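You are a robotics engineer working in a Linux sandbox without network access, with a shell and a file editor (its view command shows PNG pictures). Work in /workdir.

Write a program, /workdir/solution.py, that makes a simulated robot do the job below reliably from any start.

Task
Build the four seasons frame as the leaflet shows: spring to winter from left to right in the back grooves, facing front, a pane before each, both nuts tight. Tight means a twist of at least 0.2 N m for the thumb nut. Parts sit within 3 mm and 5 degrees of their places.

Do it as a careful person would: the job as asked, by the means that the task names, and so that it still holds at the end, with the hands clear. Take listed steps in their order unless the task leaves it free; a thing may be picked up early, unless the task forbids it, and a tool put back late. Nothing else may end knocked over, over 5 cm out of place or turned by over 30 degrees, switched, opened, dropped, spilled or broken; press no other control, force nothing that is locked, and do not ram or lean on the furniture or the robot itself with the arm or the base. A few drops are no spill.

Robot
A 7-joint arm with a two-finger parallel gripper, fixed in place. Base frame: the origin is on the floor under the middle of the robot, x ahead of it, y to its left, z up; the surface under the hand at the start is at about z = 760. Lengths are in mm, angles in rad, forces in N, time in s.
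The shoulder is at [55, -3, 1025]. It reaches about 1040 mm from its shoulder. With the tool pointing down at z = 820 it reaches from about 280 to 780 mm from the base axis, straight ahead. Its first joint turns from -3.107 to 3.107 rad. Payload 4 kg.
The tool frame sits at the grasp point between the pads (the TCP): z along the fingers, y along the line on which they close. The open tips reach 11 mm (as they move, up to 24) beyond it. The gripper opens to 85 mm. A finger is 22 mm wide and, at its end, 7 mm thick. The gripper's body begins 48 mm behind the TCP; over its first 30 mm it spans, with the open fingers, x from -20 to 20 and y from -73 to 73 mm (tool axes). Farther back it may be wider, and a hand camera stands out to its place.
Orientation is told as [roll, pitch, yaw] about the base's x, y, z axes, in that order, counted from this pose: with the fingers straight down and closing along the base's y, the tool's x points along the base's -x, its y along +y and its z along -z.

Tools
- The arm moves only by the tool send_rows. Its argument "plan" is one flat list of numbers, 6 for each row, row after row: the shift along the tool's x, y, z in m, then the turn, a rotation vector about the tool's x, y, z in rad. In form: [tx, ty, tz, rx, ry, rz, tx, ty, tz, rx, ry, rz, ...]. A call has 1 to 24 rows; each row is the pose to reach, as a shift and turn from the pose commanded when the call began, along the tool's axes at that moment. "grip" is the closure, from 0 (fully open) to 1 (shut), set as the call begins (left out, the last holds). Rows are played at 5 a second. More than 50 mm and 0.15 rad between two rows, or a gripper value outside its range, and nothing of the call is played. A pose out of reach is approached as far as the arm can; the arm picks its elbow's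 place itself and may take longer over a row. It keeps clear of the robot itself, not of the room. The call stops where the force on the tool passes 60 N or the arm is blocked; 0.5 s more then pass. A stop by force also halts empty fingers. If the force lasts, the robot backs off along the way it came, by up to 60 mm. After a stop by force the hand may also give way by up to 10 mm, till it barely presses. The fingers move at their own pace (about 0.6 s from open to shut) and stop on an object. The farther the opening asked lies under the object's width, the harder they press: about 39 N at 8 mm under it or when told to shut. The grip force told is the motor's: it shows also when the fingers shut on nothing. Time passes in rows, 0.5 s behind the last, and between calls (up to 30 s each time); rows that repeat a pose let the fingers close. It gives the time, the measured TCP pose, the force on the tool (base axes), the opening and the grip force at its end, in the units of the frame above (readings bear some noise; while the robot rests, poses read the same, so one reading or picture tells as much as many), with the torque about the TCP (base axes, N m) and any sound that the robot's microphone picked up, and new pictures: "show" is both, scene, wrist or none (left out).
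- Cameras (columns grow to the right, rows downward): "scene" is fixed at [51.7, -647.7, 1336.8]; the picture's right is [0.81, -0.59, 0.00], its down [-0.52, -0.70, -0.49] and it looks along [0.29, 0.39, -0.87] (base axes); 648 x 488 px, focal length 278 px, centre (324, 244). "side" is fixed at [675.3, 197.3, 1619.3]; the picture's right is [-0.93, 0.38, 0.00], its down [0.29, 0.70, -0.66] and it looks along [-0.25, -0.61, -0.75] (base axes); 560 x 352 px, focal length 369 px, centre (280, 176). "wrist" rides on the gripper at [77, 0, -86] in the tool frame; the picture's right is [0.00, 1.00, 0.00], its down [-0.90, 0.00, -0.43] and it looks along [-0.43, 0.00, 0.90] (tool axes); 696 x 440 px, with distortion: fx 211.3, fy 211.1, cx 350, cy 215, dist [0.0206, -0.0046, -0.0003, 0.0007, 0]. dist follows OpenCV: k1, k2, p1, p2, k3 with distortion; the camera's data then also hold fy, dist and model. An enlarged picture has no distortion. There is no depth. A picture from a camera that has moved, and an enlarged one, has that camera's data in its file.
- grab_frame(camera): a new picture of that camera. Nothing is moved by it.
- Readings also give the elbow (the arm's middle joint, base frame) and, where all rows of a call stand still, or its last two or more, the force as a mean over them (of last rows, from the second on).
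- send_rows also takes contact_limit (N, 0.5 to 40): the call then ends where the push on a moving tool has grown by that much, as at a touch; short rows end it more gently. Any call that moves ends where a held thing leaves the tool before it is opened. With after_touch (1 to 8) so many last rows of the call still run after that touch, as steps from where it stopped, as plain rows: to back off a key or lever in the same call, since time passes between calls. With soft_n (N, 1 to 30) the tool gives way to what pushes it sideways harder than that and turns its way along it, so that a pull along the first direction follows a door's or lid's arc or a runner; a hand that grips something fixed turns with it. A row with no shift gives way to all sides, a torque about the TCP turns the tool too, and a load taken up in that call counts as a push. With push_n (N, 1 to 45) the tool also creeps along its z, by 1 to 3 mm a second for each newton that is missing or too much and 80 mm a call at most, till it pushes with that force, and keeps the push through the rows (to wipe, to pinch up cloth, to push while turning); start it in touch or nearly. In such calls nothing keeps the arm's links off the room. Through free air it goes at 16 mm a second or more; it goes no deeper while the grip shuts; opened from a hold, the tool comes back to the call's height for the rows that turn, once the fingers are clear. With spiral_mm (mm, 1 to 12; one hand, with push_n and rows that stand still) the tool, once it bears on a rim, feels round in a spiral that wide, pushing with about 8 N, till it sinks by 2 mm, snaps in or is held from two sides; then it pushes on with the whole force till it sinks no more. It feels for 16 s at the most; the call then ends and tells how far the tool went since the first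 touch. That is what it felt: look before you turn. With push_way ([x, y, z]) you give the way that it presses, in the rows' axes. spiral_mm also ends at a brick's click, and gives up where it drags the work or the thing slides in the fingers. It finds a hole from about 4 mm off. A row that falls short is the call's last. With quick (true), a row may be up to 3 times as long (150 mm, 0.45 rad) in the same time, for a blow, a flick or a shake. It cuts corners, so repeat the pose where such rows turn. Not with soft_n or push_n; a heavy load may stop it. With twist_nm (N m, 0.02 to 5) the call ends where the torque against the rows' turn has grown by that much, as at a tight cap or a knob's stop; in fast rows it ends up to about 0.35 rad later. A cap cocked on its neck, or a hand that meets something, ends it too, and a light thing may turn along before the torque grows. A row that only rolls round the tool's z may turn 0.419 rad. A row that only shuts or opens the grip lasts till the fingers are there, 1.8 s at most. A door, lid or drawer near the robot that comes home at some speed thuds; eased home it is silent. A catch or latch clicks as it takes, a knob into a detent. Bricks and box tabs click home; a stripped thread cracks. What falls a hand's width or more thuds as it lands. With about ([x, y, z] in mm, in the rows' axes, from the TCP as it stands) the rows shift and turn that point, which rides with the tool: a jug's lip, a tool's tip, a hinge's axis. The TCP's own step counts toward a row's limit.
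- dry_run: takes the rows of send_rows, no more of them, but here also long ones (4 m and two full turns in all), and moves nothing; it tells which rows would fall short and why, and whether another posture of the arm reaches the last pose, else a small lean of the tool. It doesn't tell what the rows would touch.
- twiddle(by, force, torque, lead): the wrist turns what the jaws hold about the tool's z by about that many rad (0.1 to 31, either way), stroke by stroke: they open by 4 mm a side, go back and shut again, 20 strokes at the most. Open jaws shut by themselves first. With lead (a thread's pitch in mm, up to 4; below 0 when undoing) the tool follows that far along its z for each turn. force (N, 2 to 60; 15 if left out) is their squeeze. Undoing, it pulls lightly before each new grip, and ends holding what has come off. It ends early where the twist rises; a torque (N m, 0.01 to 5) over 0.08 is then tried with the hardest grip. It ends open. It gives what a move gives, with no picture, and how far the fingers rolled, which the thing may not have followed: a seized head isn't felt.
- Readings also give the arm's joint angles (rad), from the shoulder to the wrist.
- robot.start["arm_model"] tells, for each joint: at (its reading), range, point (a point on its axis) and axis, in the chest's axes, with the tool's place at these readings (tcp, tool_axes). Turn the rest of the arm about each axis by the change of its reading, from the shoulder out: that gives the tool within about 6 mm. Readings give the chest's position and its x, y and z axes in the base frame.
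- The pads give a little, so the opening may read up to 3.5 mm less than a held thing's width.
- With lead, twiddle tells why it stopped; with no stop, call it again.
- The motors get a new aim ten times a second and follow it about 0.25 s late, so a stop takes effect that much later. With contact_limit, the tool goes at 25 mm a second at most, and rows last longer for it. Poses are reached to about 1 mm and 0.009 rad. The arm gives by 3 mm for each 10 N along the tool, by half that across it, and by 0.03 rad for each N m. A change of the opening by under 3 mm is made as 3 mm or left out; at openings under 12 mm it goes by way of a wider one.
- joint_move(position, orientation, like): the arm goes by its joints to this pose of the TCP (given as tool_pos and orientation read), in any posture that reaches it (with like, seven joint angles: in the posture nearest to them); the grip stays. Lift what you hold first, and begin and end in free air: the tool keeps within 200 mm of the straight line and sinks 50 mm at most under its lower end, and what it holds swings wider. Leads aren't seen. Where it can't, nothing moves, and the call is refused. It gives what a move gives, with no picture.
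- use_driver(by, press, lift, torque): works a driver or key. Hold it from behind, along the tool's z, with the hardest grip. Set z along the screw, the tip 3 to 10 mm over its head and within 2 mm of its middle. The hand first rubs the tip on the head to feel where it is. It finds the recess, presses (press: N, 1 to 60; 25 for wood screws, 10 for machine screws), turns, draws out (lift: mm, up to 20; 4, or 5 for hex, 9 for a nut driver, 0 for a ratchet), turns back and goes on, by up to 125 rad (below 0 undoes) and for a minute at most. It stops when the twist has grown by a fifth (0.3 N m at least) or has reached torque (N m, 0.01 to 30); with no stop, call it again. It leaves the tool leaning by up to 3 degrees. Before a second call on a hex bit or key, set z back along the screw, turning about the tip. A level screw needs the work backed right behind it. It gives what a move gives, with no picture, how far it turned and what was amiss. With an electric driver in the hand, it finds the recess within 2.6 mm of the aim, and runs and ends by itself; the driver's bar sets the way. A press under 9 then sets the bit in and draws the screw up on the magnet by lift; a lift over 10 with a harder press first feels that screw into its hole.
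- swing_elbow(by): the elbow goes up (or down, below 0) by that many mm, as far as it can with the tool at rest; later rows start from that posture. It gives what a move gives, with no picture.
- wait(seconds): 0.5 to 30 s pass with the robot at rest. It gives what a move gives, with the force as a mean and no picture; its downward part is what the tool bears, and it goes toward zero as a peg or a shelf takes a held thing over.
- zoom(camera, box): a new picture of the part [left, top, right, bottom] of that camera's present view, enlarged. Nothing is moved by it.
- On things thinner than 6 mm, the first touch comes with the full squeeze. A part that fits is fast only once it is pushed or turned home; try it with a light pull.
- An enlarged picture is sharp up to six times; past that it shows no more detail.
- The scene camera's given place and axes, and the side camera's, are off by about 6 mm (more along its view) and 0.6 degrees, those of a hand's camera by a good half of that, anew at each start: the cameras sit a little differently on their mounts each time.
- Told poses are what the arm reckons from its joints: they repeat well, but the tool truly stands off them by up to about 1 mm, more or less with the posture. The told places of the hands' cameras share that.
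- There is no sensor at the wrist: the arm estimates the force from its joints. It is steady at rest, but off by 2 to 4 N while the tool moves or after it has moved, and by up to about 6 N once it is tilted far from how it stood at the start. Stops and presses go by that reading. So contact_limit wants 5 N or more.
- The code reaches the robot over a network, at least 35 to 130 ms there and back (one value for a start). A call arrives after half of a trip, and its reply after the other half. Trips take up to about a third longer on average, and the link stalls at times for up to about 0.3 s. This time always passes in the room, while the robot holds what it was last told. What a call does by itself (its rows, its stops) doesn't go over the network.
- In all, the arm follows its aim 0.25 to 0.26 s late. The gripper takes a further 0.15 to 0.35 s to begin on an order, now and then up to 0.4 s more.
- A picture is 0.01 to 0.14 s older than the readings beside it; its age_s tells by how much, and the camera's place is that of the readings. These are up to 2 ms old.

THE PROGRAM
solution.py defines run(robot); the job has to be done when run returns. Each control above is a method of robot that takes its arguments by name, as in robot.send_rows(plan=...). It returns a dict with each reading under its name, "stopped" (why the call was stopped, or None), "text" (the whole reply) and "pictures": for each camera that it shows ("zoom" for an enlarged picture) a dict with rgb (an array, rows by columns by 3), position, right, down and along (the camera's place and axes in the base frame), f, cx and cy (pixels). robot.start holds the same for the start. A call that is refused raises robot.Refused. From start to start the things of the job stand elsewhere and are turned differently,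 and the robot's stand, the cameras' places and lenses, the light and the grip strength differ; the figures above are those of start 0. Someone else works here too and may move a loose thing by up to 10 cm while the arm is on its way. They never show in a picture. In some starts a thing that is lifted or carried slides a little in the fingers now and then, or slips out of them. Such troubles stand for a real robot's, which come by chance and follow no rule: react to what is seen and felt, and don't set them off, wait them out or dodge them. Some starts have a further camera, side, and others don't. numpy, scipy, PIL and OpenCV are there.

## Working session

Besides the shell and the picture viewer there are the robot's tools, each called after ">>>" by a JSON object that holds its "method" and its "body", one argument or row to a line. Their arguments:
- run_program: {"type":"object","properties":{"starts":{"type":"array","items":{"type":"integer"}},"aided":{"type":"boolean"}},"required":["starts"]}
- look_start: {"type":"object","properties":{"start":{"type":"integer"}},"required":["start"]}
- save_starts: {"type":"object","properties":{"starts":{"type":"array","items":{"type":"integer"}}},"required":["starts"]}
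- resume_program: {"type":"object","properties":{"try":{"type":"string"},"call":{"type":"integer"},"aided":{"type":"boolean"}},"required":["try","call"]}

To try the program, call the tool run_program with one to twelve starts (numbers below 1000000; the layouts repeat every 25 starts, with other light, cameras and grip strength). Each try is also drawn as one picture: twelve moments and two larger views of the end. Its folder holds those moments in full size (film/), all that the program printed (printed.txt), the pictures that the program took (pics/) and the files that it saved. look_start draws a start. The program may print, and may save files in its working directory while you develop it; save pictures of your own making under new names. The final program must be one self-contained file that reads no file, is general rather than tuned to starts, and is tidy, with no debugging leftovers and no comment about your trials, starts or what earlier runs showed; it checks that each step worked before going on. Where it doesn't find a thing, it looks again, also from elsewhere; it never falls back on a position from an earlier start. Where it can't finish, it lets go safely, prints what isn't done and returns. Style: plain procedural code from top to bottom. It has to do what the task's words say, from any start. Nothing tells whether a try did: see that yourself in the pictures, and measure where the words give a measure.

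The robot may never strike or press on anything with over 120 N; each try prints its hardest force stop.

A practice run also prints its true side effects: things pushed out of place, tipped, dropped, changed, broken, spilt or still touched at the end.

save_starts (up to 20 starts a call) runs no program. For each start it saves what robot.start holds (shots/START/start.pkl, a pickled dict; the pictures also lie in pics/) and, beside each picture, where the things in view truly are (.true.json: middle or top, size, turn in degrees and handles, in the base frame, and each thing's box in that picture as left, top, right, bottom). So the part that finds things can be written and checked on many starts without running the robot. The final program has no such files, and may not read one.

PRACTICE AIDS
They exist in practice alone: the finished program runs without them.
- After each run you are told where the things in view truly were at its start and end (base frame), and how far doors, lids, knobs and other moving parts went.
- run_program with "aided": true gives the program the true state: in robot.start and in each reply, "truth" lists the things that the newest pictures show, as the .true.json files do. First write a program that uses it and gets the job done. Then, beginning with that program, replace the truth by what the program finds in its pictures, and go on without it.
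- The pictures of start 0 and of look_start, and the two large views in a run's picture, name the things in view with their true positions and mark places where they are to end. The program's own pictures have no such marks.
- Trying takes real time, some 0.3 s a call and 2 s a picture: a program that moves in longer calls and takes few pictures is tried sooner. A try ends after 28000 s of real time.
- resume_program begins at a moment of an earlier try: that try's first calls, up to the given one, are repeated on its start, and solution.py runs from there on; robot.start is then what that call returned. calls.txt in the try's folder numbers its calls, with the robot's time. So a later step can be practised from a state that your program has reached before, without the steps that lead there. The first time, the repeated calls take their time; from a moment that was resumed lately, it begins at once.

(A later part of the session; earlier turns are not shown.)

```bash
cd /workdir && cat dev/p1_vision.py
```

```text
# ---------------------------------------------------------------- geometry

def rot(vector):
    return Rotation.from_rotvec(vector).as_matrix()


def rot_z(angle):
    return rot([0.0, 0.0, angle])


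def pose(position=(0, 0, 0), axes=np.eye(3)):
    """A 4 x 4 pose from a position and a matrix whose columns are the axes."""
    matrix = np.eye(4)
    matrix[:3, :3] = axes
    matrix[:3, 3] = position
    return matrix


def shifted(frame, step):
    """The frame after a shift and a turn (six numbers) along its own axes."""
    return frame @ pose(step[:3], rot(step[3:]))


def apply(frame, points):
    return np.asarray(points, float) @ frame[:3, :3].T + frame[:3, 3]


def difference(start, end):
    """The shift and turn, along the axes of start, that lead to end."""
    step = inv(start) @ end
    return np.r_[step[:3, 3], Rotation.from_matrix(step[:3, :3]).as_rotvec()]


def heading(frame):
    return np.arctan2(frame[1, 0], frame[0, 0])


def lean(frame):
    return np.arccos(np.clip(frame[2, 2], -1, 1))


def turned_round(frame):
    return frame @ pose(axes=rot_z(np.pi))


def levelled(frame, height):
    return pose((*frame[:2, 3], height), rot_z(heading(frame)))


QUARTER_TURN = pose(axes=rot_z(np.pi / 2))


# ---------------------------------------------------------------- part models
# A model holds the edges that show in pictures and the boxes that hide things.

def outline(corners):
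    return [(corners[i - 1], corners[i]) for i in range(len(corners))]


def rectangle(x0, x1, y0, y1, z):
    return outline([(x0, y0, z), (x1, y0, z), (x1, y1, z), (x0, y1, z)])


def circle(x, y, z, radius, sides=16):
    angles = np.arange(sides) * 2 * np.pi / sides
    return outline([(x + radius * np.cos(a), y + radius * np.sin(a), z) for a in angles])


def uprights(xs, ys, z0, z1):
    return [((x, y, z0), (x, y, z1)) for x in xs for y in ys]


def box_edges(x0, x1, y0, y1, z0, z1):
    return (rectangle(x0, x1, y0, y1, z0) + rectangle(x0, x1, y0, y1, z1)
            + uprights((x0, x1), (y0, y1), z0, z1))


def model(edges, boxes):
    return {"edges": np.array(edges, float).reshape(-1, 2, 3),
            "boxes": [(np.eye(4), np.array(b, float).reshape(3, 2)) for b in boxes]}


def placed_boxes(part, frame):
    return [(frame @ own, np.array(limits)) for own, limits in part["boxes"]]


def combined(*placed):
    """One model from several (model, pose) pairs."""
    return {"edges": np.concatenate([apply(f, m["edges"]) for m, f in placed]),
            "boxes": [b for m, f in placed for b in placed_boxes(m, f)]}


def ribs(core, tip, z0, z1):
    """Edges and boxes of the three ribs that form the two grooves on a post's side."""
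    edges = uprights([tip], (-12, 12), z0, z1) + uprights([tip], (-6.9, -2.7, 2.7, 6.9), z0, z1 - 4)
    boxes = []
    for y0, y1, top0, top1 in ((-12, -6.9, -12, -8.4), (-2.7, 2.7, -1.2, 1.2), (6.9, 12, 8.4, 12)):
        edges += [((tip, y0, z0), (tip, y1, z0)), ((tip, top0, z1), (tip, top1, z1))]
        boxes.append((min(core, tip), max(core, tip), y0, y1, z0, z1 - 1))
    return edges, boxes


def with_grips(shape, bulk, *grips):
    """Adds what is needed to find and handle a loose part.

    bulk is its main box, and its twins are the half turns that leave that box where it is. Each grip tells an axis
    to close along, the width there, points to grip at, and how far at least the fingertips have to pass them.
    """
    limits = np.array(bulk, float).reshape(3, 2)
    middle = pose(limits.mean(1))
    twins = [middle @ np.diag([x, y, x * y, 1]) @ inv(middle) for x, y in ((1, 1), (-1, -1), (1, -1), (-1, 1))]
    return dict(shape, bulk=limits, twins=twins, grips=grips)


def post_model():
    """Origin: the middle of the tenon's end; z up the post and y through its two grooved sides."""
    edges = rectangle(-3, 3, -8, 8, 0) + uprights((-3, 3), (-8, 8), 0, TENON)
    boxes = [(-3, 3, -8, 8, 0, TENON), (-3, 3, -12, 12, TENON, POST_LENGTH)]
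    for side in (-1, 1):
        more_edges, more_boxes = ribs(3 * side, 7 * side, TENON, POST_LENGTH)
        edges += more_edges + [((-7, 12 * side, z), (7, 12 * side, z)) for z in (TENON, POST_LENGTH)]
        boxes += more_boxes
    points = [(0, 0, z) for z in (36, 58, 74, 88)]
    return with_grips(combined((model(edges, boxes), QUARTER_TURN)), (-12, 12, -7, 7, TENON, POST_LENGTH),
                      (0, 24, points, -2), (1, 14, points, -2))


def base_model():
    """Origin: the middle of the top face; x to the right and y to the back."""
    edges = rectangle(-144.9, 144.9, -BASE_HALF_WIDTH, BASE_HALF_WIDTH, 0)
    boxes = [(-145, 145, -BASE_HALF_WIDTH, BASE_HALF_WIDTH, -20, 0)]
    for x in MORTISES:
        edges += rectangle(x - 3.4, x + 3.4, -8.4, 8.4, 0)
    for side in (-1, 1):
        tip, core, back = (side * (2 * PITCH + d) for d in (-7, -3, 9))
        more_edges, more_boxes = ribs(core, tip, 0, POST_TOP)
        edges += more_edges + uprights([back], (-12, 12), 0, POST_TOP)
        for z in (0, POST_TOP):
            edges += [((tip, y, z), (back, y, z)) for y in (-12, 12)] + [((back, -12, z), (back, 12, z))]
        stud = side * STUD_X
        boxes += more_boxes + [(min(core, back), max(core, back), -12, 12, 0, POST_TOP),
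                               (stud - 3.5, stud + 3.5, -3.5, 3.5, POST_TOP, STUD_TOP)]
    return model(edges, boxes)


def plate_model():
    """A picture or a pane. Origin: the middle of its lower edge; a picture faces along -y."""
    size = (-PLATE_WIDTH / 2, PLATE_WIDTH / 2, -1.5, 1.5, 0, PLATE_HEIGHT)
    return with_grips(model(box_edges(*size), [size]), size,
                      (0, PLATE_WIDTH, [(0, 0, z) for z in (14, 28, 43, 58, 72)], 1.5),
                      (1, 3, [(x, 0, z) for x in (-14, 0, 14) for z in (14, 72)], 0))


def rail_model():
    """Origin: the middle of its underside."""
    size = (-RAIL_LENGTH / 2, RAIL_LENGTH / 2, -RAIL_WIDTH / 2, RAIL_WIDTH / 2, 0, RAIL_HEIGHT)
    holes = [e for x in (-STUD_X, STUD_X) for z in (0, RAIL_HEIGHT) for e in circle(x, 0, z, 4.0, 12)]
    points = [(x, 0, RAIL_HEIGHT / 2) for x in range(-90, 91, 30)]
    return with_grips(model(box_edges(*size) + holes, [size]), size,
                      (1, RAIL_WIDTH, points, 3.5), (2, RAIL_HEIGHT, points, 0))


def nut_model():
    """Origin: the middle of its top face."""
    edges = (circle(0, 0, 0, 3.9, 12) + circle(0, 0, -NUT_HEIGHT, 7, 12)
             + [e for z in (0, -WHEEL_HEIGHT) for e in circle(0, 0, z, NUT_RADIUS + 0.1, 24)])
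    strip = model([], [(-0.96 * NUT_RADIUS, 0.96 * NUT_RADIUS, -3.3, 3.3, -WHEEL_HEIGHT, 0)])
    return combined((model(edges, []), np.eye(4)), *[(strip, pose(axes=rot_z(k * np.pi / 6))) for k in range(6)])


def post_board_model():
    """Origin: the middle of its top face."""
    sockets = [(-63, -47, y - 13, y + 13, 0, 16) for y in (-30, 38, 106)]
    rests = [(31, 79, y - 5, y + 5, 0, 8) for y in (-90, 90)]
    return model(rectangle(-100, 100, -150, 150, 0), sockets + rests + [(-100, 100, -150, 150, -BOARD_HEIGHT, 0)])


def plate_board_model():
    """Origin: the middle of its top face."""
    holders = [(x - 33.7, x + 33.7, y - 7, y + 7, 0, HOLDER_HEIGHT) for x in (-48, 48) for y in (-100, -34, 32, 98)]
    return model(rectangle(-100, 100, -140, 140, 0) + [e for h in holders for e in rectangle(*h[:4], HOLDER_HEIGHT)],
                 holders + [(-100, 100, -140, 140, -BOARD_HEIGHT, 0)])


BASE, POST, PLATE, RAIL, NUT = base_model(), post_model(), plate_model(), rail_model(), nut_model()
ASSEMBLIES = {"base": BASE, "post board": post_board_model(), "plate board": plate_board_model()}


def kit_parts():
    """The loose parts in the leaflet's order, each with its place on its board and its seat in the frame."""
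    def part(name, shape, board, place, seat):
        return {"name": name, "model": shape, "board": board, "place": place, "seat": seat, "state": "stored",
                "tried": [], "dragged": []}

    rows = (-100, -34, 32, 98)
    parts = [part("post", POST, "post board", pose((-55, y, 2)) @ QUARTER_TURN, pose((x, 0, -TENON)) @ QUARTER_TURN)
             for y, x in zip((-30, 38, 106), MORTISES)]
    parts += [part("picture", PLATE, "plate board", pose((48, y, 0)), None) for y in rows]
    parts += [part("pane", PLATE, "plate board", pose((-48, y, 0)), pose((x, -GROOVE_Y, 0)))
              for y, x in zip(rows, BAYS[::-1])]
    parts.append(part("rail", RAIL, "post board", pose((55, 0, 8)) @ QUARTER_TURN, pose((0, 0, POST_TOP))))
    return parts + [part("nut", NUT, None, None, pose((x, 0, NUT_TOP))) for x in (STUD_X, -STUD_X)]


def bulk_points(shape):
    """A grid of points that fills a part's main box."""
    return np.array(list(product(*[np.linspace(low, high, 2 + int((high - low) / 10)) for low, high in shape["bulk"]])))


def hand_boxes(tool, width):
    """Boxes that hold the fingers and the gripper's body at this opening."""
    half = width / 2
    tip = fingertip(width) + 1.5
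    boxes = [(-40, 40, -75, 75, -120, -52)]
    for inner, outer, depth, z0, z1 in ((0.3, 9, 12.5, tip - 41, tip), (3, 17, 12.5, tip - 41, tip - 8),
                                        (3, 30, 16, -60, tip - 30), (3, 65, 21, -60, tip - 44)):
        boxes += [(-depth, depth, half + inner, half + outer, z0, z1),
                  (-depth, depth, -half - outer, -half - inner, z0, z1)]
    return placed_boxes(model([], boxes), tool)


def hand_balls(width):
    """Balls (x, y, z, radius in the tool's frame) that fill the hand at this opening, its camera and the wrist."""
    half, tip = width / 2, fingertip(width)
    finger = [(x, half + y, tip, 0) for x in (-11, 0, 11) for y in (0, 7)]
    finger += [(x, half + 3.6, tip - z, 3.6) for x in (-7.4, 0, 7.4) for z in (5, 12)]
    finger += [(x, half + y, tip - z, 7) for x in (-6.5, 6.5) for y, z in ((7, 21), (10, 32), (18, 42))]
    finger += [(x, y, z, 9) for x in (-6, 6) for y, z in np.linspace((half + 23, tip - 51), (60, -76), 4)]
    finger += [(0, half / 2 + 8, tip - 68, 20), (78, 15, -96, 20), (78, 45, -96, 20)]
    trunk = [(0, 0, -100, 43), (50, 0, -120, 25)] + [(0, 0, -z, 54) for z in range(155, 340, 45)]
    return np.r_[finger, np.array(finger) * (1, -1, 1, 1), trunk]


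def carried(frames, points):
    """Where the same points lie for each of many poses."""
    frames = np.asarray(frames)
    return points @ frames[:, :3, :3].transpose(0, 2, 1) + frames[:, None, :3, 3]


def box_gaps(points, boxes):
    """The distance from each point to the nearest box; negative inside one."""
    gaps = np.full(points.shape[:-1], np.inf)
    for frame, limits in boxes:
        outside = np.abs(apply(inv(frame), points) - limits.mean(1)) - np.ptp(limits, axis=1) / 2
        gaps = np.minimum(gaps, np.linalg.norm(np.maximum(outside, 0), axis=-1) + np.minimum(outside.max(-1), 0))
    return gaps


def hand_gaps(tools, width, boxes):
    """For each tool pose, the distance from each of the hand's balls to the nearest box."""
    balls = hand_balls(width)
    return box_gaps(carried(tools, balls[:, :3]), boxes) - balls[:, 3]


def fingertip(width):
    """How far the fingertips reach beyond the TCP at this opening."""
    return float(np.interp(width, (0, 15, 30, 45, 60, 72, 85), (24.3, 24.2, 23.4, 21.7, 19, 15.8, 11)))


# ---------------------------------------------------------------- fitting models to pictures

def make_view(picture, frame, boxes=()):
    """A picture ready for measuring; frame is its camera's pose (right, down, along)."""
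    level = np.log(picture["rgb"].astype(np.float32) + 12)
    features = np.dstack([level.mean(2), 2 * (level[..., 0] - level[..., 1]),
                          2 * (level[..., 1] - level[..., 2])])
    return {"rgb": picture["rgb"], "features": features, "frame": frame, "f": picture["f"],
            "centre": np.array([picture["cx"], picture["cy"]]) - 0.5, "boxes": list(boxes)}


def project(view, points):
    local = apply(inv(view["frame"]), points)
    return view["f"] * local[..., :2] / np.maximum(local[..., 2:], 1.0) + view["centre"]


def in_sight(view, points, boxes, margin=3):
    """Which points lie inside the picture with no box between them and the camera."""
    pixels = project(view, points)
    size = np.array(view["rgb"].shape[1::-1])
    seen = np.all((pixels > margin) & (pixels < size - 1 - margin), axis=-1)
    seen &= apply(inv(view["frame"]), points)[..., 2] > 20
    for frame, limits in list(boxes) + view["boxes"]:
        back = inv(frame)
        eye = apply(back, view["frame"][:3, 3])
        ray = apply(back, points) - eye + 1e-9
        near, far = (limits[:, 0] + 0.15 - eye) / ray, (limits[:, 1] - 0.15 - eye) / ray
        enter, leave = np.minimum(near, far).max(-1), np.maximum(near, far).min(-1)
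        seen &= ~((enter < leave) & (enter < 1) & (leave > 0))
    return seen


def sample(image, pixels):
    """The image's values at an array of pixel positions."""
    flat = pixels.reshape(-1, 2).astype(np.float32)
    padded = np.resize(flat, (-(-len(flat) // 1024), 1024, 2))
    values = cv2.remap(image, padded[..., 0], padded[..., 1], cv2.INTER_LINEAR,
                       borderMode=cv2.BORDER_REPLICATE)
    return values.reshape(-1, *image.shape[2:])[:len(flat)].reshape(*pixels.shape[:-1], *image.shape[2:])


def edge_pieces(view, part, frame, others, reach):
    """Cuts the visible edges into pieces and reads the picture's contrast across each."""
    edges = part["edges"]
    ends = project(view, apply(frame, edges))
    counts = np.clip(np.ceil(np.linalg.norm(ends[:, 1] - ends[:, 0], axis=1) / 22), 1, 24).astype(int)
    owner = np.repeat(np.arange(len(edges)), counts)
    middle = np.concatenate([(np.arange(n) + 0.5) / n for n in counts])
    shares = middle[:, None] + np.linspace(-0.4, 0.4, 7) / counts[owner, None]
    points = edges[owner, :1] + shares[..., None] * (edges[owner, 1:] - edges[owner, :1])
    world = apply(frame, points)
    pixels = project(view, world)
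    along = pixels[:, -1] - pixels[:, 0]
    length = np.linalg.norm(along, axis=1)
    keep = in_sight(view, world[:, ::3], placed_boxes(part, frame) + list(others)).all(1) & (length > 2)
    if not keep.any():
        return None
    points, pixels, along, length = points[keep, 3], pixels[keep], along[keep], length[keep]
    normal = np.c_[-along[:, 1], along[:, 0]] / length[:, None]
    offsets = np.arange(-reach, reach + 1)
    strips = sample(view["features"], pixels[:, :, None] + offsets[:, None] * normal[:, None, None])
    slope = gaussian_filter1d(strips.mean(1), 1.0, axis=1, order=1)
    moves = [project(view, apply(shifted(frame, step), points)) for step in np.eye(6) * 1e-3]
    jacobian = np.stack([((m - pixels[:, 3]) * normal).sum(1) * 1e3 for m in moves], axis=1)
    scale = view["f"] / apply(inv(view["frame"]) @ frame, points)[:, 2]
    return {"points": points, "pixels": pixels[:, 3], "normal": normal, "jacobian": jacobian,
            "contrast": np.linalg.norm(slope, axis=2), "scale": scale, "edge": owner[keep],
            "weight": np.clip(length / 12, 0.3, 1.0)}


def gather_pieces(views, part, frame, others, reach):
    found = [(i, edge_pieces(view, part, frame, others, reach)) for i, view in enumerate(views)]
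    found = [dict(p, view=np.full(len(p["edge"]), i)) for i, p in found if p is not None]
    if not found:
        return None
    pieces = {key: np.concatenate([p[key] for p in found]) for key in found[0]}
    contrast = pieces["contrast"]
    left, right = np.roll(contrast, 1, axis=1), np.roll(contrast, -1, axis=1)
    peak = (contrast >= left) & (contrast > right)
    peak[:, [0, -1]] = False
    excess = np.maximum(contrast - 1.5 * np.median(contrast, axis=1, keepdims=True), 0)
    pieces["strength"] = peak * excess / (excess + 0.03) * pieces["weight"][:, None]
    pieces["offset"] = (np.arange(-reach, reach + 1)
                        + peak * 0.5 * (right - left) / np.maximum(2 * contrast - left - right, 1e-6))
    return pieces


def settle(pieces, step, prior, spread, widths):
    """Pulls a pose step onto the nearest edges, within ever narrower bands (pixels)."""
    rows = np.arange(len(pieces["edge"]))
    jacobian = pieces["jacobian"]
    noise = np.maximum(0.5, 0.15 * pieces["scale"])
    for width in widths:
        band = np.maximum(width, 1.6 * noise)
        miss = pieces["offset"] - (jacobian @ step)[:, None]
        support = pieces["strength"] * np.exp(-0.5 * (miss / band[:, None]) ** 2)
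        best = support.argmax(1)
        support, offset = support[rows, best], pieces["offset"][rows, best]
        weight = support / band ** 2
        information = jacobian.T @ (weight[:, None] * jacobian) + np.diag(spread ** -2.0)
        step = np.linalg.solve(information, jacobian.T @ (weight * offset) + prior / spread ** 2)
    return step, support, offset, information


def fit(views, part, guess, spread, others=()):
    """The part's pose that matches the pictures best.

    spread tells how far the guess may be off along and about the part's axes.
    The result's quality is the share of the visible edges that the pictures show.
    """
    spread = np.maximum(np.array(spread, float), 1e-5)
    nothing = {"frame": guess, "quality": 0.0, "count": 0}
    pieces = gather_pieces(views, part, guess, others, 4)
    if pieces is None:
        return nothing
    travel = np.linalg.norm(pieces["jacobian"] * spread, axis=1)
    reach = int(np.clip(3 * np.percentile(travel, 90) + 6, 8, 150))
    pieces = gather_pieces(views, part, guess, others, reach)
    blur = max(1.0, np.median(travel) / 7)
    landscape = grey_dilation(pieces["strength"], structure=np.zeros((1, 2 * int(blur) + 1)))
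    landscape = gaussian_filter1d(landscape, blur, axis=1)
    trials = np.random.default_rng(0).normal(size=(6000, 6)) * 1.2
    trials[0] = 0
    columns = np.clip(np.rint((trials * spread) @ pieces["jacobian"].T).astype(int) + reach, 0, 2 * reach)
    scores = landscape[np.arange(len(landscape)), columns].sum(1)
    best_score, best_step = -np.inf, None
    for index in np.r_[0, np.argsort(-scores)[:24]]:
        step, support, _, _ = settle(pieces, trials[index] * spread, np.zeros(6), spread,
                                     blur * np.array([2, 1.5, 1, 0.7, 0.4, 0, 0]))
        score = support.sum() - 0.01 * len(support) * np.sum((step / spread) ** 2) / 2
        if score > best_score:
            best_score, best_step = score, step
    frame = shifted(guess, best_step)
    for _ in range(2):
        pieces = gather_pieces(views, part, frame, others, 10)
        if pieces is None:
            return nothing
        step, support, offset, information = settle(pieces, np.zeros(6), difference(frame, guess),
                                                    spread, (2, 1.5, 1, 0))
        frame = shifted(frame, step)
    return {"frame": frame, "quality": support.sum() / pieces["weight"].sum(), "count": len(support),
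            "doubt": np.sqrt(np.diag(inv(information))), "support": support, "pieces": pieces,
            "matches": pieces["pixels"] + offset[:, None] * pieces["normal"]}
```

```bash
cd /workdir && cat dev/p1b_search.py dev/p2_motion.py
```

```text
# ---------------------------------------------------------------- searching pictures for a part in any pose

def line_maps(view, lines, width):
    """For each of twelve directions, a map of how near each pixel is to a line that runs that way."""
    canvas = np.full((12, *view["rgb"].shape[:2]), 255, np.uint8)
    for start, end in lines:
        turn = np.arctan2(*(end - start)[::-1]) * 12 / np.pi
        for index in range(int(np.ceil(turn - 0.8)), int(np.floor(turn + 0.8)) + 1):
            cv2.line(canvas[index % 12], *(tuple(np.rint(p).astype(int).tolist()) for p in (start, end)), 0)
    maps = np.exp(-0.5 * (np.array([cv2.distanceTransform(c, cv2.DIST_L2, 3) for c in canvas]).clip(0, 50) / width) ** 2)
    maps[:, [0, -1]] = maps[:, :, [0, -1]] = 0
    return maps


def on_lines(maps, lines):
    """The share of each line, given by its end pixels, that the maps show."""
    along = lines[..., 1, :] - lines[..., 0, :]
    index = np.rint(np.arctan2(along[..., 1], along[..., 0]) * 12 / np.pi).astype(int) % 12
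    pixels = lines[..., :1, :] + np.linspace(0.06, 0.94, 8)[:, None] * along[..., None, :]
    pixels = np.clip(np.rint(pixels).astype(int), 0, np.array(maps.shape[:0:-1]) - 1)
    return maps[index[..., None], pixels[..., 1], pixels[..., 0]].mean(-1)


def strange_lines(view, boxes):
    """The straight edges in a view that none of the known boxes accounts for."""
    lines = []
    for channel, gain in zip(view["features"].transpose(2, 0, 1), (110, 250, 250)):
        grey = np.clip(128 + gain * (channel - np.median(channel)), 0, 255).astype(np.uint8)
        found = cv2.createLineSegmentDetector().detect(grey)[0]
        lines += [] if found is None else list(found.reshape(-1, 2, 2))
    lines = np.array([line for line in lines if np.linalg.norm(line[1] - line[0]) > 10]).reshape(-1, 2, 2)
    edges = np.concatenate([apply(frame, box_edges(*limits.ravel())) for frame, limits in boxes])
    steps = np.linspace(edges[:, 0], edges[:, 1], 7, axis=1)
    pieces = np.stack([steps[:, :-1], steps[:, 1:]], axis=2).reshape(-1, 2, 3)
    known = project(view, pieces[in_sight(view, pieces.mean(1), boxes, -100)])
    return lines[on_lines(line_maps(view, known, 2.0), lines) < 0.7]


def sight_rays(view, pixels):
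    return np.concatenate([(pixels - view["centre"]) / view["f"], np.ones_like(pixels[..., :1])], -1) @ view["frame"][:3, :3].T


def lines_in_space(views, lines, maps):
    """The clearest straight edges above the table that several views agree on."""
    found = []
    for first, second in permutations(range(len(views)), 2):
        eye, other_eye = views[first]["frame"][:3, 3], views[second]["frame"][:3, 3]
        rays = sight_rays(views[first], lines[first])
        normals = np.cross(*sight_rays(views[second], lines[second]).transpose(1, 0, 2))
        depth = (normals @ (other_eye - eye)) / (rays @ normals.T + 1e-12)
        ends = (eye + depth[..., None] * rays[:, :, None]).transpose(0, 2, 1, 3).reshape(-1, 2, 3)
        length = np.linalg.norm(ends[:, 1] - ends[:, 0], axis=1)
        found.append(ends[(np.abs(ends[..., 2] - TABLE_Z - 70).max(1) < 78) & (length > 22) & (length < RAIL_LENGTH)])
    ends = np.concatenate(found)
    shown = np.mean([on_lines(m, project(v, ends)) for v, m in zip(views, maps)], axis=0)
    ends = ends[np.argsort(-shown ** 3 * np.minimum(np.linalg.norm(ends[:, 1] - ends[:, 0], axis=1), 80))[:1500]]
    chosen = []
    for line in ends:
        if len(chosen) < 50 and not any(min(np.abs(line - c).max(), np.abs(line[::-1] - c).max()) < 5 for c in chosen):
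            chosen.append(line)
    return chosen


def boxes_along(line, half):
    """Poses of a box with these half sizes that have one of its long edges on the line."""
    length = np.linalg.norm(line[1] - line[0])
    way = (line[1] - line[0]) / length
    first = Rotation.align_vectors([way], [(0, 0, 1)])[0].as_matrix()
    turns = first @ rot(np.outer(np.radians(np.arange(0, 360, 5)), (0, 0, 1)))
    frames = []
    for axis in np.flatnonzero((half > 20) & (2 * half > length - 6)):
        order = np.roll([0, 1, 2], 2 - axis)
        spare = max(half[axis] - length / 2, 0) + 2
        for slide, side in product(np.linspace(-spare, spare, 2 + int(spare / 2)), (-1, 1)):
            batch = np.tile(np.eye(4), (len(turns), 1, 1))
            batch[:, :3, order] = turns
            batch[:, :3, 3] = line.mean(0) + turns @ (half[order[0]], side * half[order[1]], slide)
            frames.append(batch)
    return np.concatenate(frames) if frames else np.zeros((0, 4, 4))


def search_views(views, part, boxes):
    """Likely poses of a part that may lie or lean anywhere among the known boxes, the likeliest first."""
    lines = [strange_lines(view, boxes) for view in views]
    maps = [line_maps(view, found, 1.8) for view, found in zip(views, lines)]
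    limits = part["bulk"]
    half = np.ptp(limits, axis=1) / 2
    edges = np.array(box_edges(*np.outer(half, (-1, 1)).ravel()))
    weights = np.linalg.norm(edges[:, 1] - edges[:, 0], axis=1).clip(0, 80)
    edges, weights = edges[weights > 9], weights[weights > 9]
    grid = bulk_points(part) - limits.mean(1)
    guesses = []
    for line in lines_in_space(views, lines, maps):
        frames = boxes_along(line, half)
        ends = carried(frames, edges.reshape(-1, 3)).reshape(len(frames), len(edges), 2, 3)
        score = sum(on_lines(m, project(v, ends)) @ weights for v, m in zip(views, maps)) / weights.sum() / len(views)
        best = np.argsort(-score)[:12]
        gaps = box_gaps(carried(frames[best], grid), boxes).min(1)
        guesses += list(zip(score[best] - 0.03 * np.maximum(np.abs(gaps) - 3, 0), frames[best]))
    chosen = []
    for score, frame in sorted(guesses, key=lambda g: -g[0]):
        points = apply(frame, edges[:, 0])
        if len(chosen) < 4 and score > 0.3 and all(cdist(points, other).min(1).max() > 7 for _, other in chosen):
            chosen.append((frame @ pose(-limits.mean(1)), points))
            debug(round(score, 2), frame[:3, 3].round())
    return [frame for frame, _ in chosen]


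# ---------------------------------------------------------------- moving and looking
# "job" is one dict that holds the robot, its latest readings and all that has been found.

def note(job, reply):
    """Keeps the readings of a reply, and makes sure that what the fingers held is still in them."""
    axes = Rotation.from_euler("xyz", reply["orientation"]).as_matrix() @ TOOL_DOWN
    job.update(tool=pose(reply["tool_pos"], axes), width=reply["width"], joints=reply["joint angles"])
    if job["held"] is not None and (job["width"] < job["hold width"] - 2.2 or "left the tool" in str(reply["stopped"])):
        job["part"]["last seen"] = job["tool"] @ job["held"]
        job["held"] = None
        raise Setback("a %s slipped out of the fingers" % job["part"]["name"])
    return reply


def closure(width):
    """The grip value that opens the fingers to this width."""
    return float(np.clip(1 - width / 85.0, 0, 1))


def tool_pose(position, azimuth, pitch=0.0):
    """Fingers down, camera on the side of the azimuth; pitch swings the fingers to that side."""
    return pose(position, rot_z(azimuth + np.pi) @ TOOL_DOWN @ rot([0, pitch, 0]))


def raised(frame, height):
    return pose((0, 0, height)) @ frame


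def wrap(angle):
    return (angle + np.pi) % (2 * np.pi) - np.pi


def bearing(frame):
    return np.arctan2(frame[1, 3], frame[0, 3])


def arm_span(job, tools):
    """The line from the shoulder to the wrist, for one tool pose or for many."""
    tools = np.asarray(tools)
    return tools[..., :3, 3] - WRIST_TO_TCP * tools[..., :3, 2] - job["shoulder"]


def postures(job, tools):
    """For each tool pose, the joint angles that reach it with the elbow straight up."""
    arm = arm_span(job, tools)
    span, azimuth = np.linalg.norm(arm, axis=1), np.arctan2(arm[:, 1], arm[:, 0])
    elbow = np.arccos(np.clip((span ** 2 - UPPER_ARM ** 2 - FOREARM ** 2) / (2 * UPPER_ARM * FOREARM), -1, 1))
    shoulder = np.arccos(arm[:, 2] / span) - np.arctan2(FOREARM * np.sin(elbow), UPPER_ARM + FOREARM * np.cos(elbow))
    forearm = Rotation.from_euler("ZY", np.c_[azimuth, shoulder + elbow]).as_matrix()
    wrist = forearm.transpose(0, 2, 1) @ np.asarray(tools)[:, :3, :3]
    return np.c_[azimuth, shoulder, 0 * span, elbow, -np.arctan2(wrist[:, 1, 2], wrist[:, 0, 2]),
                 np.arccos(np.clip(wrist[:, 2, 2], -1, 1)), np.arctan2(wrist[:, 2, 1], wrist[:, 2, 0])]


def posture_pose(job, angles):
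    """The tool pose that such joint angles give."""
    upper_arm = pose(job["shoulder"], rot_z(angles[0]) @ rot((0, angles[1], 0))) @ pose((0, 0, UPPER_ARM))
    forearm = upper_arm @ pose(axes=rot((0, angles[3], 0))) @ pose((0, 0, FOREARM))
    wrist = rot_z(-angles[4]) @ rot((0, angles[5], 0)) @ rot_z(np.pi - angles[6])
    return forearm @ pose(axes=wrist) @ pose((0, 0, WRIST_TO_TCP))


def workable(job, tools, reach=EASY_REACH):
    """Which tool poses the arm can take with ease."""
    span, wrist = np.linalg.norm(arm_span(job, tools), axis=1), postures(job, tools)[:, 4:]
    return (span > NEAR_REACH) & (span < reach) & np.all((wrist > WRIST_LIMITS[0]) & (wrist < WRIST_LIMITS[1]), axis=1)


def within_reach(job, tools):
    """One tool pose or many, shifted toward or away from the robot as far as is needed to reach them."""
    arm = arm_span(job, tools)
    level = np.linalg.norm(arm[..., :2], axis=-1, keepdims=True)
    near, far = (np.sqrt(np.maximum(reach ** 2 - arm[..., 2:] ** 2, 0)) for reach in (NEAR_REACH + 1, EASY_REACH - 1))
    moved = np.array(tools, float)
    moved[..., :2, 3] += arm[..., :2] * (np.clip(level, near, far) / level - 1)
    return moved


def follow(job, poses, stride=40.0, **options):
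    """Moves the tool along straight lines through the poses. Tells whether it got through."""
    path, start = [], job["aim"]
    for end in poses:
        step = difference(start, end)
        count = max(1, int(np.ceil(max(np.linalg.norm(step[:3]) / stride, np.linalg.norm(step[3:]) / 0.13))))
        path += [shifted(start, step * (k + 1) / count) for k in range(count)]
        start = end
    for first in range(0, len(path), 24):
        rows = [difference(job["aim"], p) * (1e-3, 1e-3, 1e-3, 1, 1, 1) for p in path[first:first + 24]]
        reply = note(job, job["robot"].send_rows(plan=np.ravel(rows).tolist(), **options))
        job["aim"] = path[first:first + 24][-1]
        if reply["stopped"]:
            job["aim"] = job["tool"]
            return False
    return True


def glide(job, poses, stride=40.0, **options):
    """A move through free air, which ends at rest."""
    if not follow(job, list(poses) + [poses[-1]], stride, **options):
        raise Setback("the arm was stopped on its way")
    miss = difference(job["aim"], job["tool"])
    job["aim"] = shifted(job["aim"], 0.3 * miss)
    if np.linalg.norm(miss[:3]) > 6:
        raise Setback("the arm did not reach its pose")


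def clear_above(job, tool):
    """The pose, raised until the hand and what it holds are above all things of the kit."""
    balls = hand_balls(job["width"])
    lowest = np.min(apply(tool, balls[:, :3])[:, 2] - balls[:, 3])
    if job["held"] is not None:
        lowest = min(lowest, corners(job["part"]["model"], tool @ job["held"])[:, 2].min())
    return within_reach(job, raised(tool, max(0, CARRY_Z - lowest)))


def untwist(job):
    """Brings an arm whose joints have wandered back to its usual posture, high above the table."""
    tool = within_reach(job, raised(clear_above(job, job["aim"]), 60))
    glide(job, [clear_above(job, job["aim"]), tool])
    angles = Rotation.from_matrix(tool[:3, :3] @ TOOL_DOWN).as_euler("xyz")
    try:
        note(job, job["robot"].joint_move(position=tool[:3, 3].tolist(), orientation=angles.tolist(),
                                          like=postures(job, [tool])[0].tolist()))
    except job["robot"].Refused as refusal:
        print("The arm keeps its posture:", refusal)


def travel(job, goal, **options):
    """Up to a safe height, across on the way that the arm's joints take, and down to the goal."""
    if abs(job["joints"][2]) > 0.9:
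        debug('untwist', job["joints"])
        untwist(job)
    start, end = clear_above(job, job["aim"]), clear_above(job, goal)
    first, last = postures(job, [start, end])
    first[6] = job["joints"][6] + wrap(first[6] - job["joints"][6])
    between = np.linspace(first, last, 2 + int(np.abs(last - first).max() / 0.5))[1:-1]
    glide(job, [start] + [clear_above(job, posture_pose(job, angles)) for angles in between] + [end, goal], **options)


def align(job, goal, point):
    """Brings a point that rides with the tool over the place that it has at the goal pose."""
    glide(job, [goal], 15)
    for _ in range(2):
        miss = apply(job["tool"], point) - apply(goal, point)
        if np.linalg.norm(miss[:2]) < 0.6:
            break
        job["aim"] = pose(miss) @ goal
        follow(job, [goal, goal])


def set_opening(job, width):
    """Opens or shuts the fingers where they are, and tells the opening that results."""
    note(job, job["robot"].send_rows(plan=[0.0] * 6, grip=closure(width)))
    return job["width"]


def release(job, width):
    """Lets go of what the fingers hold."""
    job["part"]["last seen"] = job["tool"] @ job["held"]
    job["held"] = None
    set_opening(job, width)


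def touch(job, depth):
    """Lowers the tool until what it holds bears on something. Tells whether it did within depth."""
    floor = job["aim"][2, 3] - depth
    while not follow(job, [raised(job["aim"], floor - job["aim"][2, 3])], 1.5, contact_limit=6):
        start = job["tool"][2, 3]
        follow(job, [raised(job["aim"], -2)] * 2)
        if job["tool"][2, 3] > start - 1.1:
            return True
    return False


def picture_frame(picture):
    axes = np.array([picture["right"], picture["down"], picture["along"]], float).T
    return pose(picture["position"], Rotation.from_matrix(axes).as_matrix())


def look(job, points=None, margin=12):
    """A view from the hand's camera, enlarged as far as it still shows these points."""
    lens = job["lens"]
    size = np.array(lens["rgb"].shape[1::-1], float)
    centre, half = size / 2, size / 2
    if points is not None:
        eye = {"frame": job["tool"] @ job["mount"] @ job["correction"], "f": lens["f"],
               "centre": np.array([lens["cx"], lens["cy"]])}
        pixels = np.clip(project(eye, points), 0, size)
        low, high = pixels.min(0) - margin, pixels.max(0) + margin
        half = size / 2 * np.clip(np.max((high - low) / size), 1 / 6, 1)
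        centre = np.clip((low + high) / 2, half, size - half)
    box = np.r_[centre - half, centre + half].tolist()
    picture = job["robot"].zoom(camera="wrist", box=box)["pictures"]["zoom"]
    return make_view(picture, picture_frame(picture) @ job["correction"], hand_boxes(job["tool"], job["width"]))


def in_hand(job, view):
    """The view with all its poses counted from the tool."""
    back = inv(job["tool"])
    return dict(view, frame=back @ view["frame"], boxes=[(back @ f, limits) for f, limits in view["boxes"]])


def corners(part, frame):
    return apply(frame, part["edges"].reshape(-1, 3))


def camera_pose(job, eye, azimuth, pitch=0.0):
    """The tool pose that puts the hand's camera at eye, or nearer to the robot if that is too far."""
    tool = tool_pose(eye, azimuth, pitch)
    tool[:3, 3] -= tool[:3, :3] @ job["mount"][:3, 3]
    return within_reach(job, tool)


def look_around(job, points, offsets, height, pitch):
    """Views of some points from above, from eyes that are offset from their middle (outward, leftward)."""
    middle = np.mean(points, axis=0)
    azimuth = np.arctan2(middle[1], middle[0])
    views = []
    for outward, leftward in offsets:
        eye = np.r_[middle[:2], TABLE_Z] + rot_z(azimuth) @ (outward, leftward, height)
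        travel(job, camera_pose(job, eye, azimuth, pitch), grip=0.0)
        views.append(look(job, points))
    return views
```

```bash
cd /workdir && cat dev/p3_find.py
```

```text
# ---------------------------------------------------------------- finding the things

def top_view(view, height, cell, half_size):
    """The view's features redrawn on a level plane below its camera, and that map's corner."""
    corner = view["frame"][:2, 3] - half_size
    steps = np.arange(0, 2 * half_size, cell)
    points = np.stack(np.broadcast_arrays(corner[0] + steps, corner[1] + steps[:, None], height), axis=-1)
    seen = in_sight(view, points, [])
    return sample(view["features"], project(view, points)), seen, corner


def rectangles(view, height, length, width, tint, cell=3.0, half_size=660.0, count=4):
    """The likeliest poses of a level rectangle of this size, judged by the contrast along its sides.

    tint weighs brightness, redness and yellowness so that the rectangle stands out from its ground.
    """
    chart, seen, corner = top_view(view, height, cell, half_size)
    seen = cv2.erode(seen.astype(np.uint8), np.ones((7, 7), np.uint8))
    chart = cv2.GaussianBlur(chart @ np.array(tint, np.float32), (0, 0), 1.2)
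    slope_y, slope_x = (np.gradient(chart, axis=a) * seen for a in (0, 1))
    size = len(chart)
    spans = (int(round(length / cell / 2)), int(round(width / cell / 2)))
    candidates = []
    for angle in np.radians(np.arange(0, 180, 2)):
        warp = cv2.getRotationMatrix2D((size / 2, size / 2), np.degrees(angle), 1)
        cos, sin = float(np.cos(angle)), float(np.sin(angle))
        score = 0
        for axis, slope in enumerate((cos * slope_x + sin * slope_y, cos * slope_y - sin * slope_x)):
            window = (1, spans[1]) if axis == 0 else (spans[0], 1)
            side = cv2.blur(cv2.warpAffine(slope / (np.abs(slope) + 0.04), warp, (size, size)), window)
            for sign in (-1, 1):
                for along in (-spans[1 - axis] // 2, spans[1 - axis] // 2):
                    score = score + sign * np.roll(side, (sign * spans[axis], along), (1 - axis, axis))
        peaks = (score == cv2.dilate(score, np.ones((15, 15), np.uint8))) & (score > max(2.0, 0.7 * score.max()))
        for row, column in np.argwhere(peaks):
            spot = corner + cell * cv2.invertAffineTransform(warp) @ (column, row, 1)
            candidates.append((score[row, column], pose((*spot, height), rot_z(angle))))
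    chosen = []
    for _, frame in sorted(candidates, key=lambda c: -c[0]):
        if len(chosen) < count and all(np.linalg.norm(frame[:2, 3] - f[:2, 3]) > width / 2 for f in chosen):
            chosen.append(frame)
    return chosen


def assembly(job, name, without=None):
    """The model of the base or of a board with the parts that are on it now."""
    parts = [p for p in job["parts"] if p is not without]
    if name == "base":
        return combined((BASE, np.eye(4)), *[(p["model"], p["seat"]) for p in parts if p["state"] == "built"])
    return combined((ASSEMBLIES[name], np.eye(4)),
                    *[(p["model"], p["place"]) for p in parts if p["board"] == name and p["state"] == "stored"])


def known_boxes(job, without=None):
    """The boxes of the table, and of the base and the boards with all that is on them."""
    table = (job["base"], np.array([(-700, 700), (-175, 600), (-BASE_HEIGHT - 40, -BASE_HEIGHT)]))
    return [table] + [box for name in ASSEMBLIES for box in placed_boxes(assembly(job, name, without), job[name])]


def survey_pose(direction, radius=450.0, height=420.0):
    """A high pose from which the hand's camera looks straight down."""
    return tool_pose((radius * np.cos(direction), radius * np.sin(direction), TABLE_Z + height), direction, 0.44)


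def find_assembly(job, name, view):
    """The pose of the base or of a board in a survey view, or None."""
    shape = assembly(job, name)
    height = TABLE_Z + (BASE_HEIGHT if name == "base" else BOARD_HEIGHT)
    length, width = 2 * shape["edges"][:4, 0, :2].max(0)
    best = {"quality": 0.0}
    guesses = rectangles(view, height, length, width, (0, -0.5, -0.5) if name == "base" else (-1, 0, 0))
    for guess in ([job[name]] if name in job else []) + guesses:
        close = look(job, corners(shape, guess))
        for frame in (guess, turned_round(guess)):
            found = fit([close], shape, frame, (6, 6, 3, 0.004, 0.004, 0.025))
            if found["count"] > 30 and found["quality"] > best["quality"]:
                best = found
        if best["quality"] > (0.33 if name in job else 0.4):
            return levelled(best["frame"], height)
    return None


def survey(job):
    """Finds the base and the boards that are missing, from above and if need be from several places."""
    missing = job["missing"]
    for direction, radius in ((-0.75, 450), (-0.35, 480), (-1.15, 480), (-0.75, 350), (0.05, 450), (-1.5, 450)):
        travel(job, survey_pose(direction, radius), grip=0.0)
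        view = look(job)
        for name in list(missing):
            frame = find_assembly(job, name, view)
            if frame is not None:
                reversed_ = name in job and frame[:2, 0] @ job[name][:2, 0] < 0
                job[name] = turned_round(frame) if reversed_ else frame
                missing.remove(name)
        if not missing:
            return
    raise Setback("the %s was not found" % " and the ".join(missing))


def sight_assembly(job, name, views, spread, others=()):
    """Measures the base or a board anew in some views. Tells whether it is still about where it was."""
    found = fit(views, assembly(job, name), job[name], spread, others)
    if found["quality"] > 0.3 and found["quality"] * found["count"] > 6:
        job[name] = levelled(found["frame"], job[name][2, 3])
        return True
    return False


def gone(job, name):
    """Notes that the base or a board has to be sought anew, and gives the setback to raise."""
    job["missing"] = [name]
    return Setback("the %s is not where it was" % name)


def calibrate(job):
    """Views the base from several sides, and works out its pose and how the hand's camera truly sits."""
    base = job["base"]
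    sightings = []
    for spot, turn, pitch in (((0, 0, 230), 1.57, 0.0), ((0, 0, 175), 3.0, 0.0), ((0, -60, 190), 1.57, -0.35),
                              ((-70, 0, 160), 0.0, 0.0), ((40, 0, 175), -0.9, 0.0), ((-30, 0, 260), 0.0, 0.3),
                              ((60, 0, 170), 0.0, -0.3)):
        azimuth = heading(job["base"]) + turn
        glide(job, [tool_pose(apply(base, spot), azimuth, pitch)])
        view = look(job, corners(BASE, base))
        found = fit([view], BASE, base, (5, 5, 3, 0.008, 0.008, 0.015))
        if found["quality"] > 0.35:
            sightings.append((view, found))
    if len(sightings) < 5:
        raise Setback("the base was not seen well enough")

    def misses(x):
        parts = [x / (3, 3, 3, 0.006, 0.006, 0.006, 10, 10, 0.5, 0.001, 0.001, 0.1)]
        for view, found in sightings:
            pieces = found["pieces"]
            seen = project(dict(view, frame=shifted(view["frame"], x[:6])), apply(shifted(base, x[6:]), pieces["points"]))
            miss = ((seen - found["matches"]) * pieces["normal"]).sum(1) / pieces["scale"]
            parts.append(miss * np.sqrt(found["support"]) / 0.5)
        return np.concatenate(parts)

    x = least_squares(misses, np.zeros(12), loss="soft_l1", x_scale="jac").x
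    job["correction"] = shifted(job["correction"], x[:6])
    job["base"] = levelled(shifted(base, x[6:]), base[2, 3])


def patch_colour(view, frame, xs, zs):
    """The median colour of a patch on a picture's face."""
    grid = np.stack(np.broadcast_arrays(np.array(xs, float), -1.5, np.array(zs, float)[:, None]), axis=-1)
    return np.median(sample(view["rgb"], project(view, apply(frame, grid))).reshape(-1, 3), axis=0) + 1.0


def face_print(view, frame, boxes):
    """The colours on a grid over a picture's face, and which of them the view shows."""
    points = apply(frame, [(x, -1.6, z) for x in range(-26, 27, 2) for z in range(24, 85, 2)])
    seen = in_sight(view, points, list(boxes) + placed_boxes(PLATE, frame))
    return sample(view["features"], project(view, points)), seen


def likeness(part, views, frame, boxes):
    """How well, up to 1, the views show a picture's face with the picture in this pose."""
    best = 0.0
    for view in views:
        colours, seen = face_print(view, frame, boxes)
        if seen.mean() > 0.4:
            first, second = (c[seen] - c[seen].mean(0) for c in (colours, part["print"]))
            best = max(best, np.sum(first * second) / (np.linalg.norm(first) * np.linalg.norm(second) + 1e-6))
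    return best


def read_seasons(job):
    """Looks at the pictures from their front, names each by the colour of its tree and gives it its seat."""
    pictures = [p for p in job["parts"] if p["name"] == "picture"]
    shape = assembly(job, "plate board")
    for board in (job["plate board"], turned_round(job["plate board"])):
        travel(job, camera_pose(job, apply(board, (48, -170, 330)), heading(job["base"])))
        board = fit([look(job, corners(shape, board))], shape, board, (6, 6, 3, 0.002, 0.002, 0.012))["frame"]
        frames = [board @ p["place"] for p in pictures]
        view = look(job, np.concatenate([corners(PLATE, f) for f in frames]))
        trees = np.log([patch_colour(view, f, range(-13, 14), range(48, 71))
                        / patch_colour(view, f, (-26, -25, -24, 24, 25, 26), range(45, 81)) for f in frames])
        gaps = trees[:, None] - np.log(list(SEASONS.values()))
        gaps = np.linalg.norm(gaps - 0.7 * gaps.mean(2, keepdims=True), axis=2)
        rows, columns = linear_sum_assignment(gaps)
        debug('season gaps', gaps.round(2).tolist())
        if gaps[rows, columns].mean() < 0.3:
            job["plate board"] = levelled(board, job["plate board"][2, 3])
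            for picture, frame, column in zip(pictures, frames, columns):
                picture.update(season=list(SEASONS)[column], seat=pose((BAYS[column], GROOVE_Y, 0)))
                picture["print"] = face_print(view, frame, [])[0]
            return
    raise Setback("the pictures could not be told apart")


def sight_stored(job, part):
    """Looks at a part on its board from close by and tells its pose."""
    name = part["board"]
    frame = facing_out(job[name] @ part["place"]) if part["name"] == "rail" else job[name] @ part["place"]
    eye = np.r_[apply(frame, (50, -45, 0))[:2], TABLE_Z + 270]
    travel(job, camera_pose(job, eye, heading(frame)), grip=closure(50))
    view = look(job, corners(part["model"], frame), 30)
    place = inv(job[name]) @ frame
    if not sight_assembly(job, name, [view], (4, 4, 2, 0.002, 0.002, 0.012)):
        raise gone(job, name)
    part.update({"state": "loose", "last seen": job[name] @ place})
    found = fit([view], part["model"], part["last seen"], (0.7, 0.5, 0.4, 0.015, 0.004, 0.01), known_boxes(job))
    return found["frame"] if found["quality"] > 0.3 else find_loose(job, part)


def facing_out(frame):
    """The pose, turned round if need be, so that its x axis leads away from the robot."""
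    return frame if frame[:2, 0] @ frame[:2, 3] > 0 else turned_round(frame)


def twin_of(part, views, frame, boxes):
    """Among the poses that look alike in outline, the one that a part most likely has."""
    frames = [frame @ twin for twin in part["model"]["twins"]]
    if part["name"] == "post":
        return frame
    if part["name"] != "picture":
        return max(frames, key=lambda f: f[2, 2])
    scores = [likeness(part, views, f, boxes) for f in frames]
    debug('likeness', np.round(scores, 2))
    if max(scores) > 0.5:
        return frames[np.argmax(scores)]
    eye = np.mean([view["frame"][:3, 3] for view in views], axis=0)
    hidden = [f for f in frames if apply(inv(f), eye)[1] >= 0]
    return min(hidden, key=lambda f: np.linalg.norm((f - part["last seen"])[:2, 3]) + f[2, 3])


def resting(shape, frame, boxes):
    """The nearest pose in which a part touches the table, base or board close under it without sinking in."""
    slabs = [box for box in boxes if np.ptp(box[1], axis=1)[:2].min() > 60]
    spread = np.array([1, 1, 1, 0.03, 0.03, 0.03])
    points, middle = bulk_points(shape), pose(shape["bulk"].mean(1))
    up = frame[2, :3]
    slant = np.cross(np.round(up), up)
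    if np.linalg.norm(slant) < 0.05 and np.abs(up).max() > 0.99:
        frame = frame @ middle @ pose(axes=rot(slant)) @ inv(middle)

    def misses(step):
        gaps = box_gaps(apply(shifted(frame, step * spread), points), slabs)
        return np.r_[step, 3 * np.minimum(gaps, 0), 3 * np.clip(gaps.min(), 0, 4)]

    return shifted(frame, least_squares(misses, np.zeros(6), max_nfev=30).x * spread)


def sight_loose(job, part, guesses):
    """Looks closely where a loose part is thought to be and tells its pose, or None if it isn't there."""
    shape = part["model"]
    zone = np.concatenate([corners(shape, guesses[0] @ twin) for twin in shape["twins"]])
    views = look_around(job, zone, ((-60, -70), (-60, 70), (60, 0)), 290, 0.2)
    boxes = known_boxes(job)
    sizes = np.ptp(shape["bulk"], axis=1)
    spread = np.r_[np.maximum(3, sizes / 45), np.where(sizes == sizes.max(), 0.08, 3 / sizes.max())]
    twins = shape["twins"][::2] if part["name"] == "post" else shape["twins"][:1]
    inside = 0.3 * (bulk_points(shape) - shape["bulk"].mean(1)) + shape["bulk"].mean(1)
    fits = [fit(views, shape, guess @ twin, spread, boxes) for guess in guesses for twin in twins]
    fits = [f for f in fits if np.mean(box_gaps(apply(f["frame"], inside), boxes[1:]) < 0) < 0.3]
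    if not fits:
        return None
    found = fit(views, shape, max(fits, key=lambda f: f["quality"] ** 2 * f["count"])["frame"], spread / 3, boxes)
    if found["quality"] < 0.33 or found["count"] < 40:
        return None
    return resting(shape, twin_of(part, views, found["frame"], boxes), boxes)


def find_loose(job, part):
    """The pose of a part that is out of its place: it is sought where it was last, then all over the work."""
    frame = sight_loose(job, part, [part["last seen"]]) if part.pop("set down", False) else None
    spots = [part["last seen"][:3, 3]] + [apply(job["base"], (x, y, 0)) for y in (-40, 130) for x in (0, -270, 270)]
    while frame is None:
        if not spots:
            raise Setback("a %s was not found" % part["name"])
        zone = np.r_[spots.pop(0)[:2], TABLE_Z + 20] + [(x, y, 0) for x in (-130, 130) for y in (-130, 130)]
        views = look_around(job, zone, ((-120, -110), (-120, 110), (10, 0)), 350, 0.44)
        for name in ASSEMBLIES:
            sight_assembly(job, name, views, (4, 4, 1, 0.002, 0.002, 0.012))
        guesses = search_views(views, part["model"], known_boxes(job))
        frame = sight_loose(job, part, guesses) if guesses else None
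    part["last seen"] = frame
    debug('found', part['name'], truth_in(job, part, frame))
    return frame


def brass_spots(view, height, cell=1.5, half_size=390.0):
    """Places of nut-sized spots that are yellower or shine brighter than all round them, the clearest first."""
    chart, seen, corner = top_view(view, height, cell, half_size)
    shifts = [(round(22 / cell * np.sin(a)), round(22 / cell * np.cos(a))) for a in np.arange(12) * np.pi / 6]
    score = 0
    for tint in ((0, 0.3, 1), (0.5, 0, -0.5)):
        level = cv2.GaussianBlur(chart @ np.array(tint, np.float32), (0, 0), 4.5 / cell)
        ring = np.sort([np.roll(level, shift, (0, 1)) for shift in shifts], axis=0)[-3]
        score = np.maximum(score, cv2.GaussianBlur(level - ring, (0, 0), 3 / cell) * seen)
    peaks = np.argwhere((score == cv2.dilate(score, np.ones((21, 21), np.uint8))) & (score > 0.12))
    peaks = sorted(peaks, key=lambda p: -score[tuple(p)])[:6]
    debug('spots', [((corner + cell * p[::-1]).round().tolist(), round(float(score[tuple(p)]), 2)) for p in peaks])
    return [np.r_[corner + cell * p[::-1], height] for p in peaks]


def match_nut(views, centre, slack):
    """The pose of a nut, lying flat or leaning, with its middle within about slack of centre, or None."""
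    leans = [tilt * np.array([np.cos(a), np.sin(a), 0]) for tilt in (0.55, 0.95, 1.45) for a in np.arange(8) * np.pi / 4]
    needed, best = 0.38, None
    for turn, give in [((0, 0, 0), 0.005)] + [(turn, 0.2) for turn in leans]:
        guess = pose(centre, rot(turn)) @ pose((0, 0, NUT_HEIGHT / 2))
        found = fit(views, NUT, guess, (slack, slack, slack, give, give, 0))
        found = fit(views, NUT, found["frame"], (1, 1, 1, give / 2, give / 2, 0))
        flat = not np.any(turn)
        if found["quality"] > needed and found["count"] > 24 and (flat or 0.35 < lean(found["frame"]) < 1.8):
            needed, best = found["quality"] + 0.1 * flat, found["frame"]
        if needed > 0.65:
            break
    return best


def nut_middle(frame):
    return apply(frame, (0, 0, -NUT_HEIGHT / 2))


def around(point, radius):
    return point + radius * np.r_[np.eye(3), -np.eye(3)]


def sight_nut(job, centre):
    """Looks at a nut from two sides and tells its pose, or None if there is none."""
    height = max(265, centre[2] - TABLE_Z + 170)
    return match_nut(look_around(job, around(centre, 22), ((35, -60), (35, 60)), height, 0.0), centre, 3)


def nut_spots(job, view):
    """Where the middles of loose nuts may be: on the table, a board, the base or the rail."""
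    boxes, eye = known_boxes(job), view["frame"][:3, 3]
    studs = apply(job["base"], [(x, 0, 0) for x in (-STUD_X, STUD_X)])
    spots = []
    for spot in brass_spots(view, TABLE_Z + 13):
        for height in (NUT_TOP + BASE_HEIGHT - 3, BASE_HEIGHT + 9, 13):
            centre = eye + (spot - eye) * (eye[2] - TABLE_Z - height) / (eye[2] - spot[2])
            if box_gaps(centre - (0, 0, 13), boxes) < 1 and in_sight(view, centre, boxes):
                if cdist([centre[:2]], studs[:, :2]).min() > 12:
                    spots.append(centre)
                break
    return spots


def find_nut(job):
    """The pose of a loose nut, and the places of other spots that may be nuts."""
    eyes = [apply(job["post board"], spot) for spot in ((-20, -60, 330), (-80, -20, 400), (-20, 60, 400))]
    eyes += [apply(job["base"], (x, y, 380)) for x, y in ((80, -90), (80, 90), (-150, -90), (-150, 90), (420, -60))]
    for eye in eyes:
        travel(job, camera_pose(job, eye, np.arctan2(eye[1], eye[0]), 0.3), grip=0.0)
        spots = nut_spots(job, look(job))
        for centre in spots:
            frame = match_nut([look(job, around(centre, 25))], centre, 3)
            if frame is not None:
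                frame = sight_nut(job, nut_middle(frame))
                if frame is not None:
                    return frame, [s for s in spots if s is not centre]
                break
    raise Setback("a thumb nut was not found")
```

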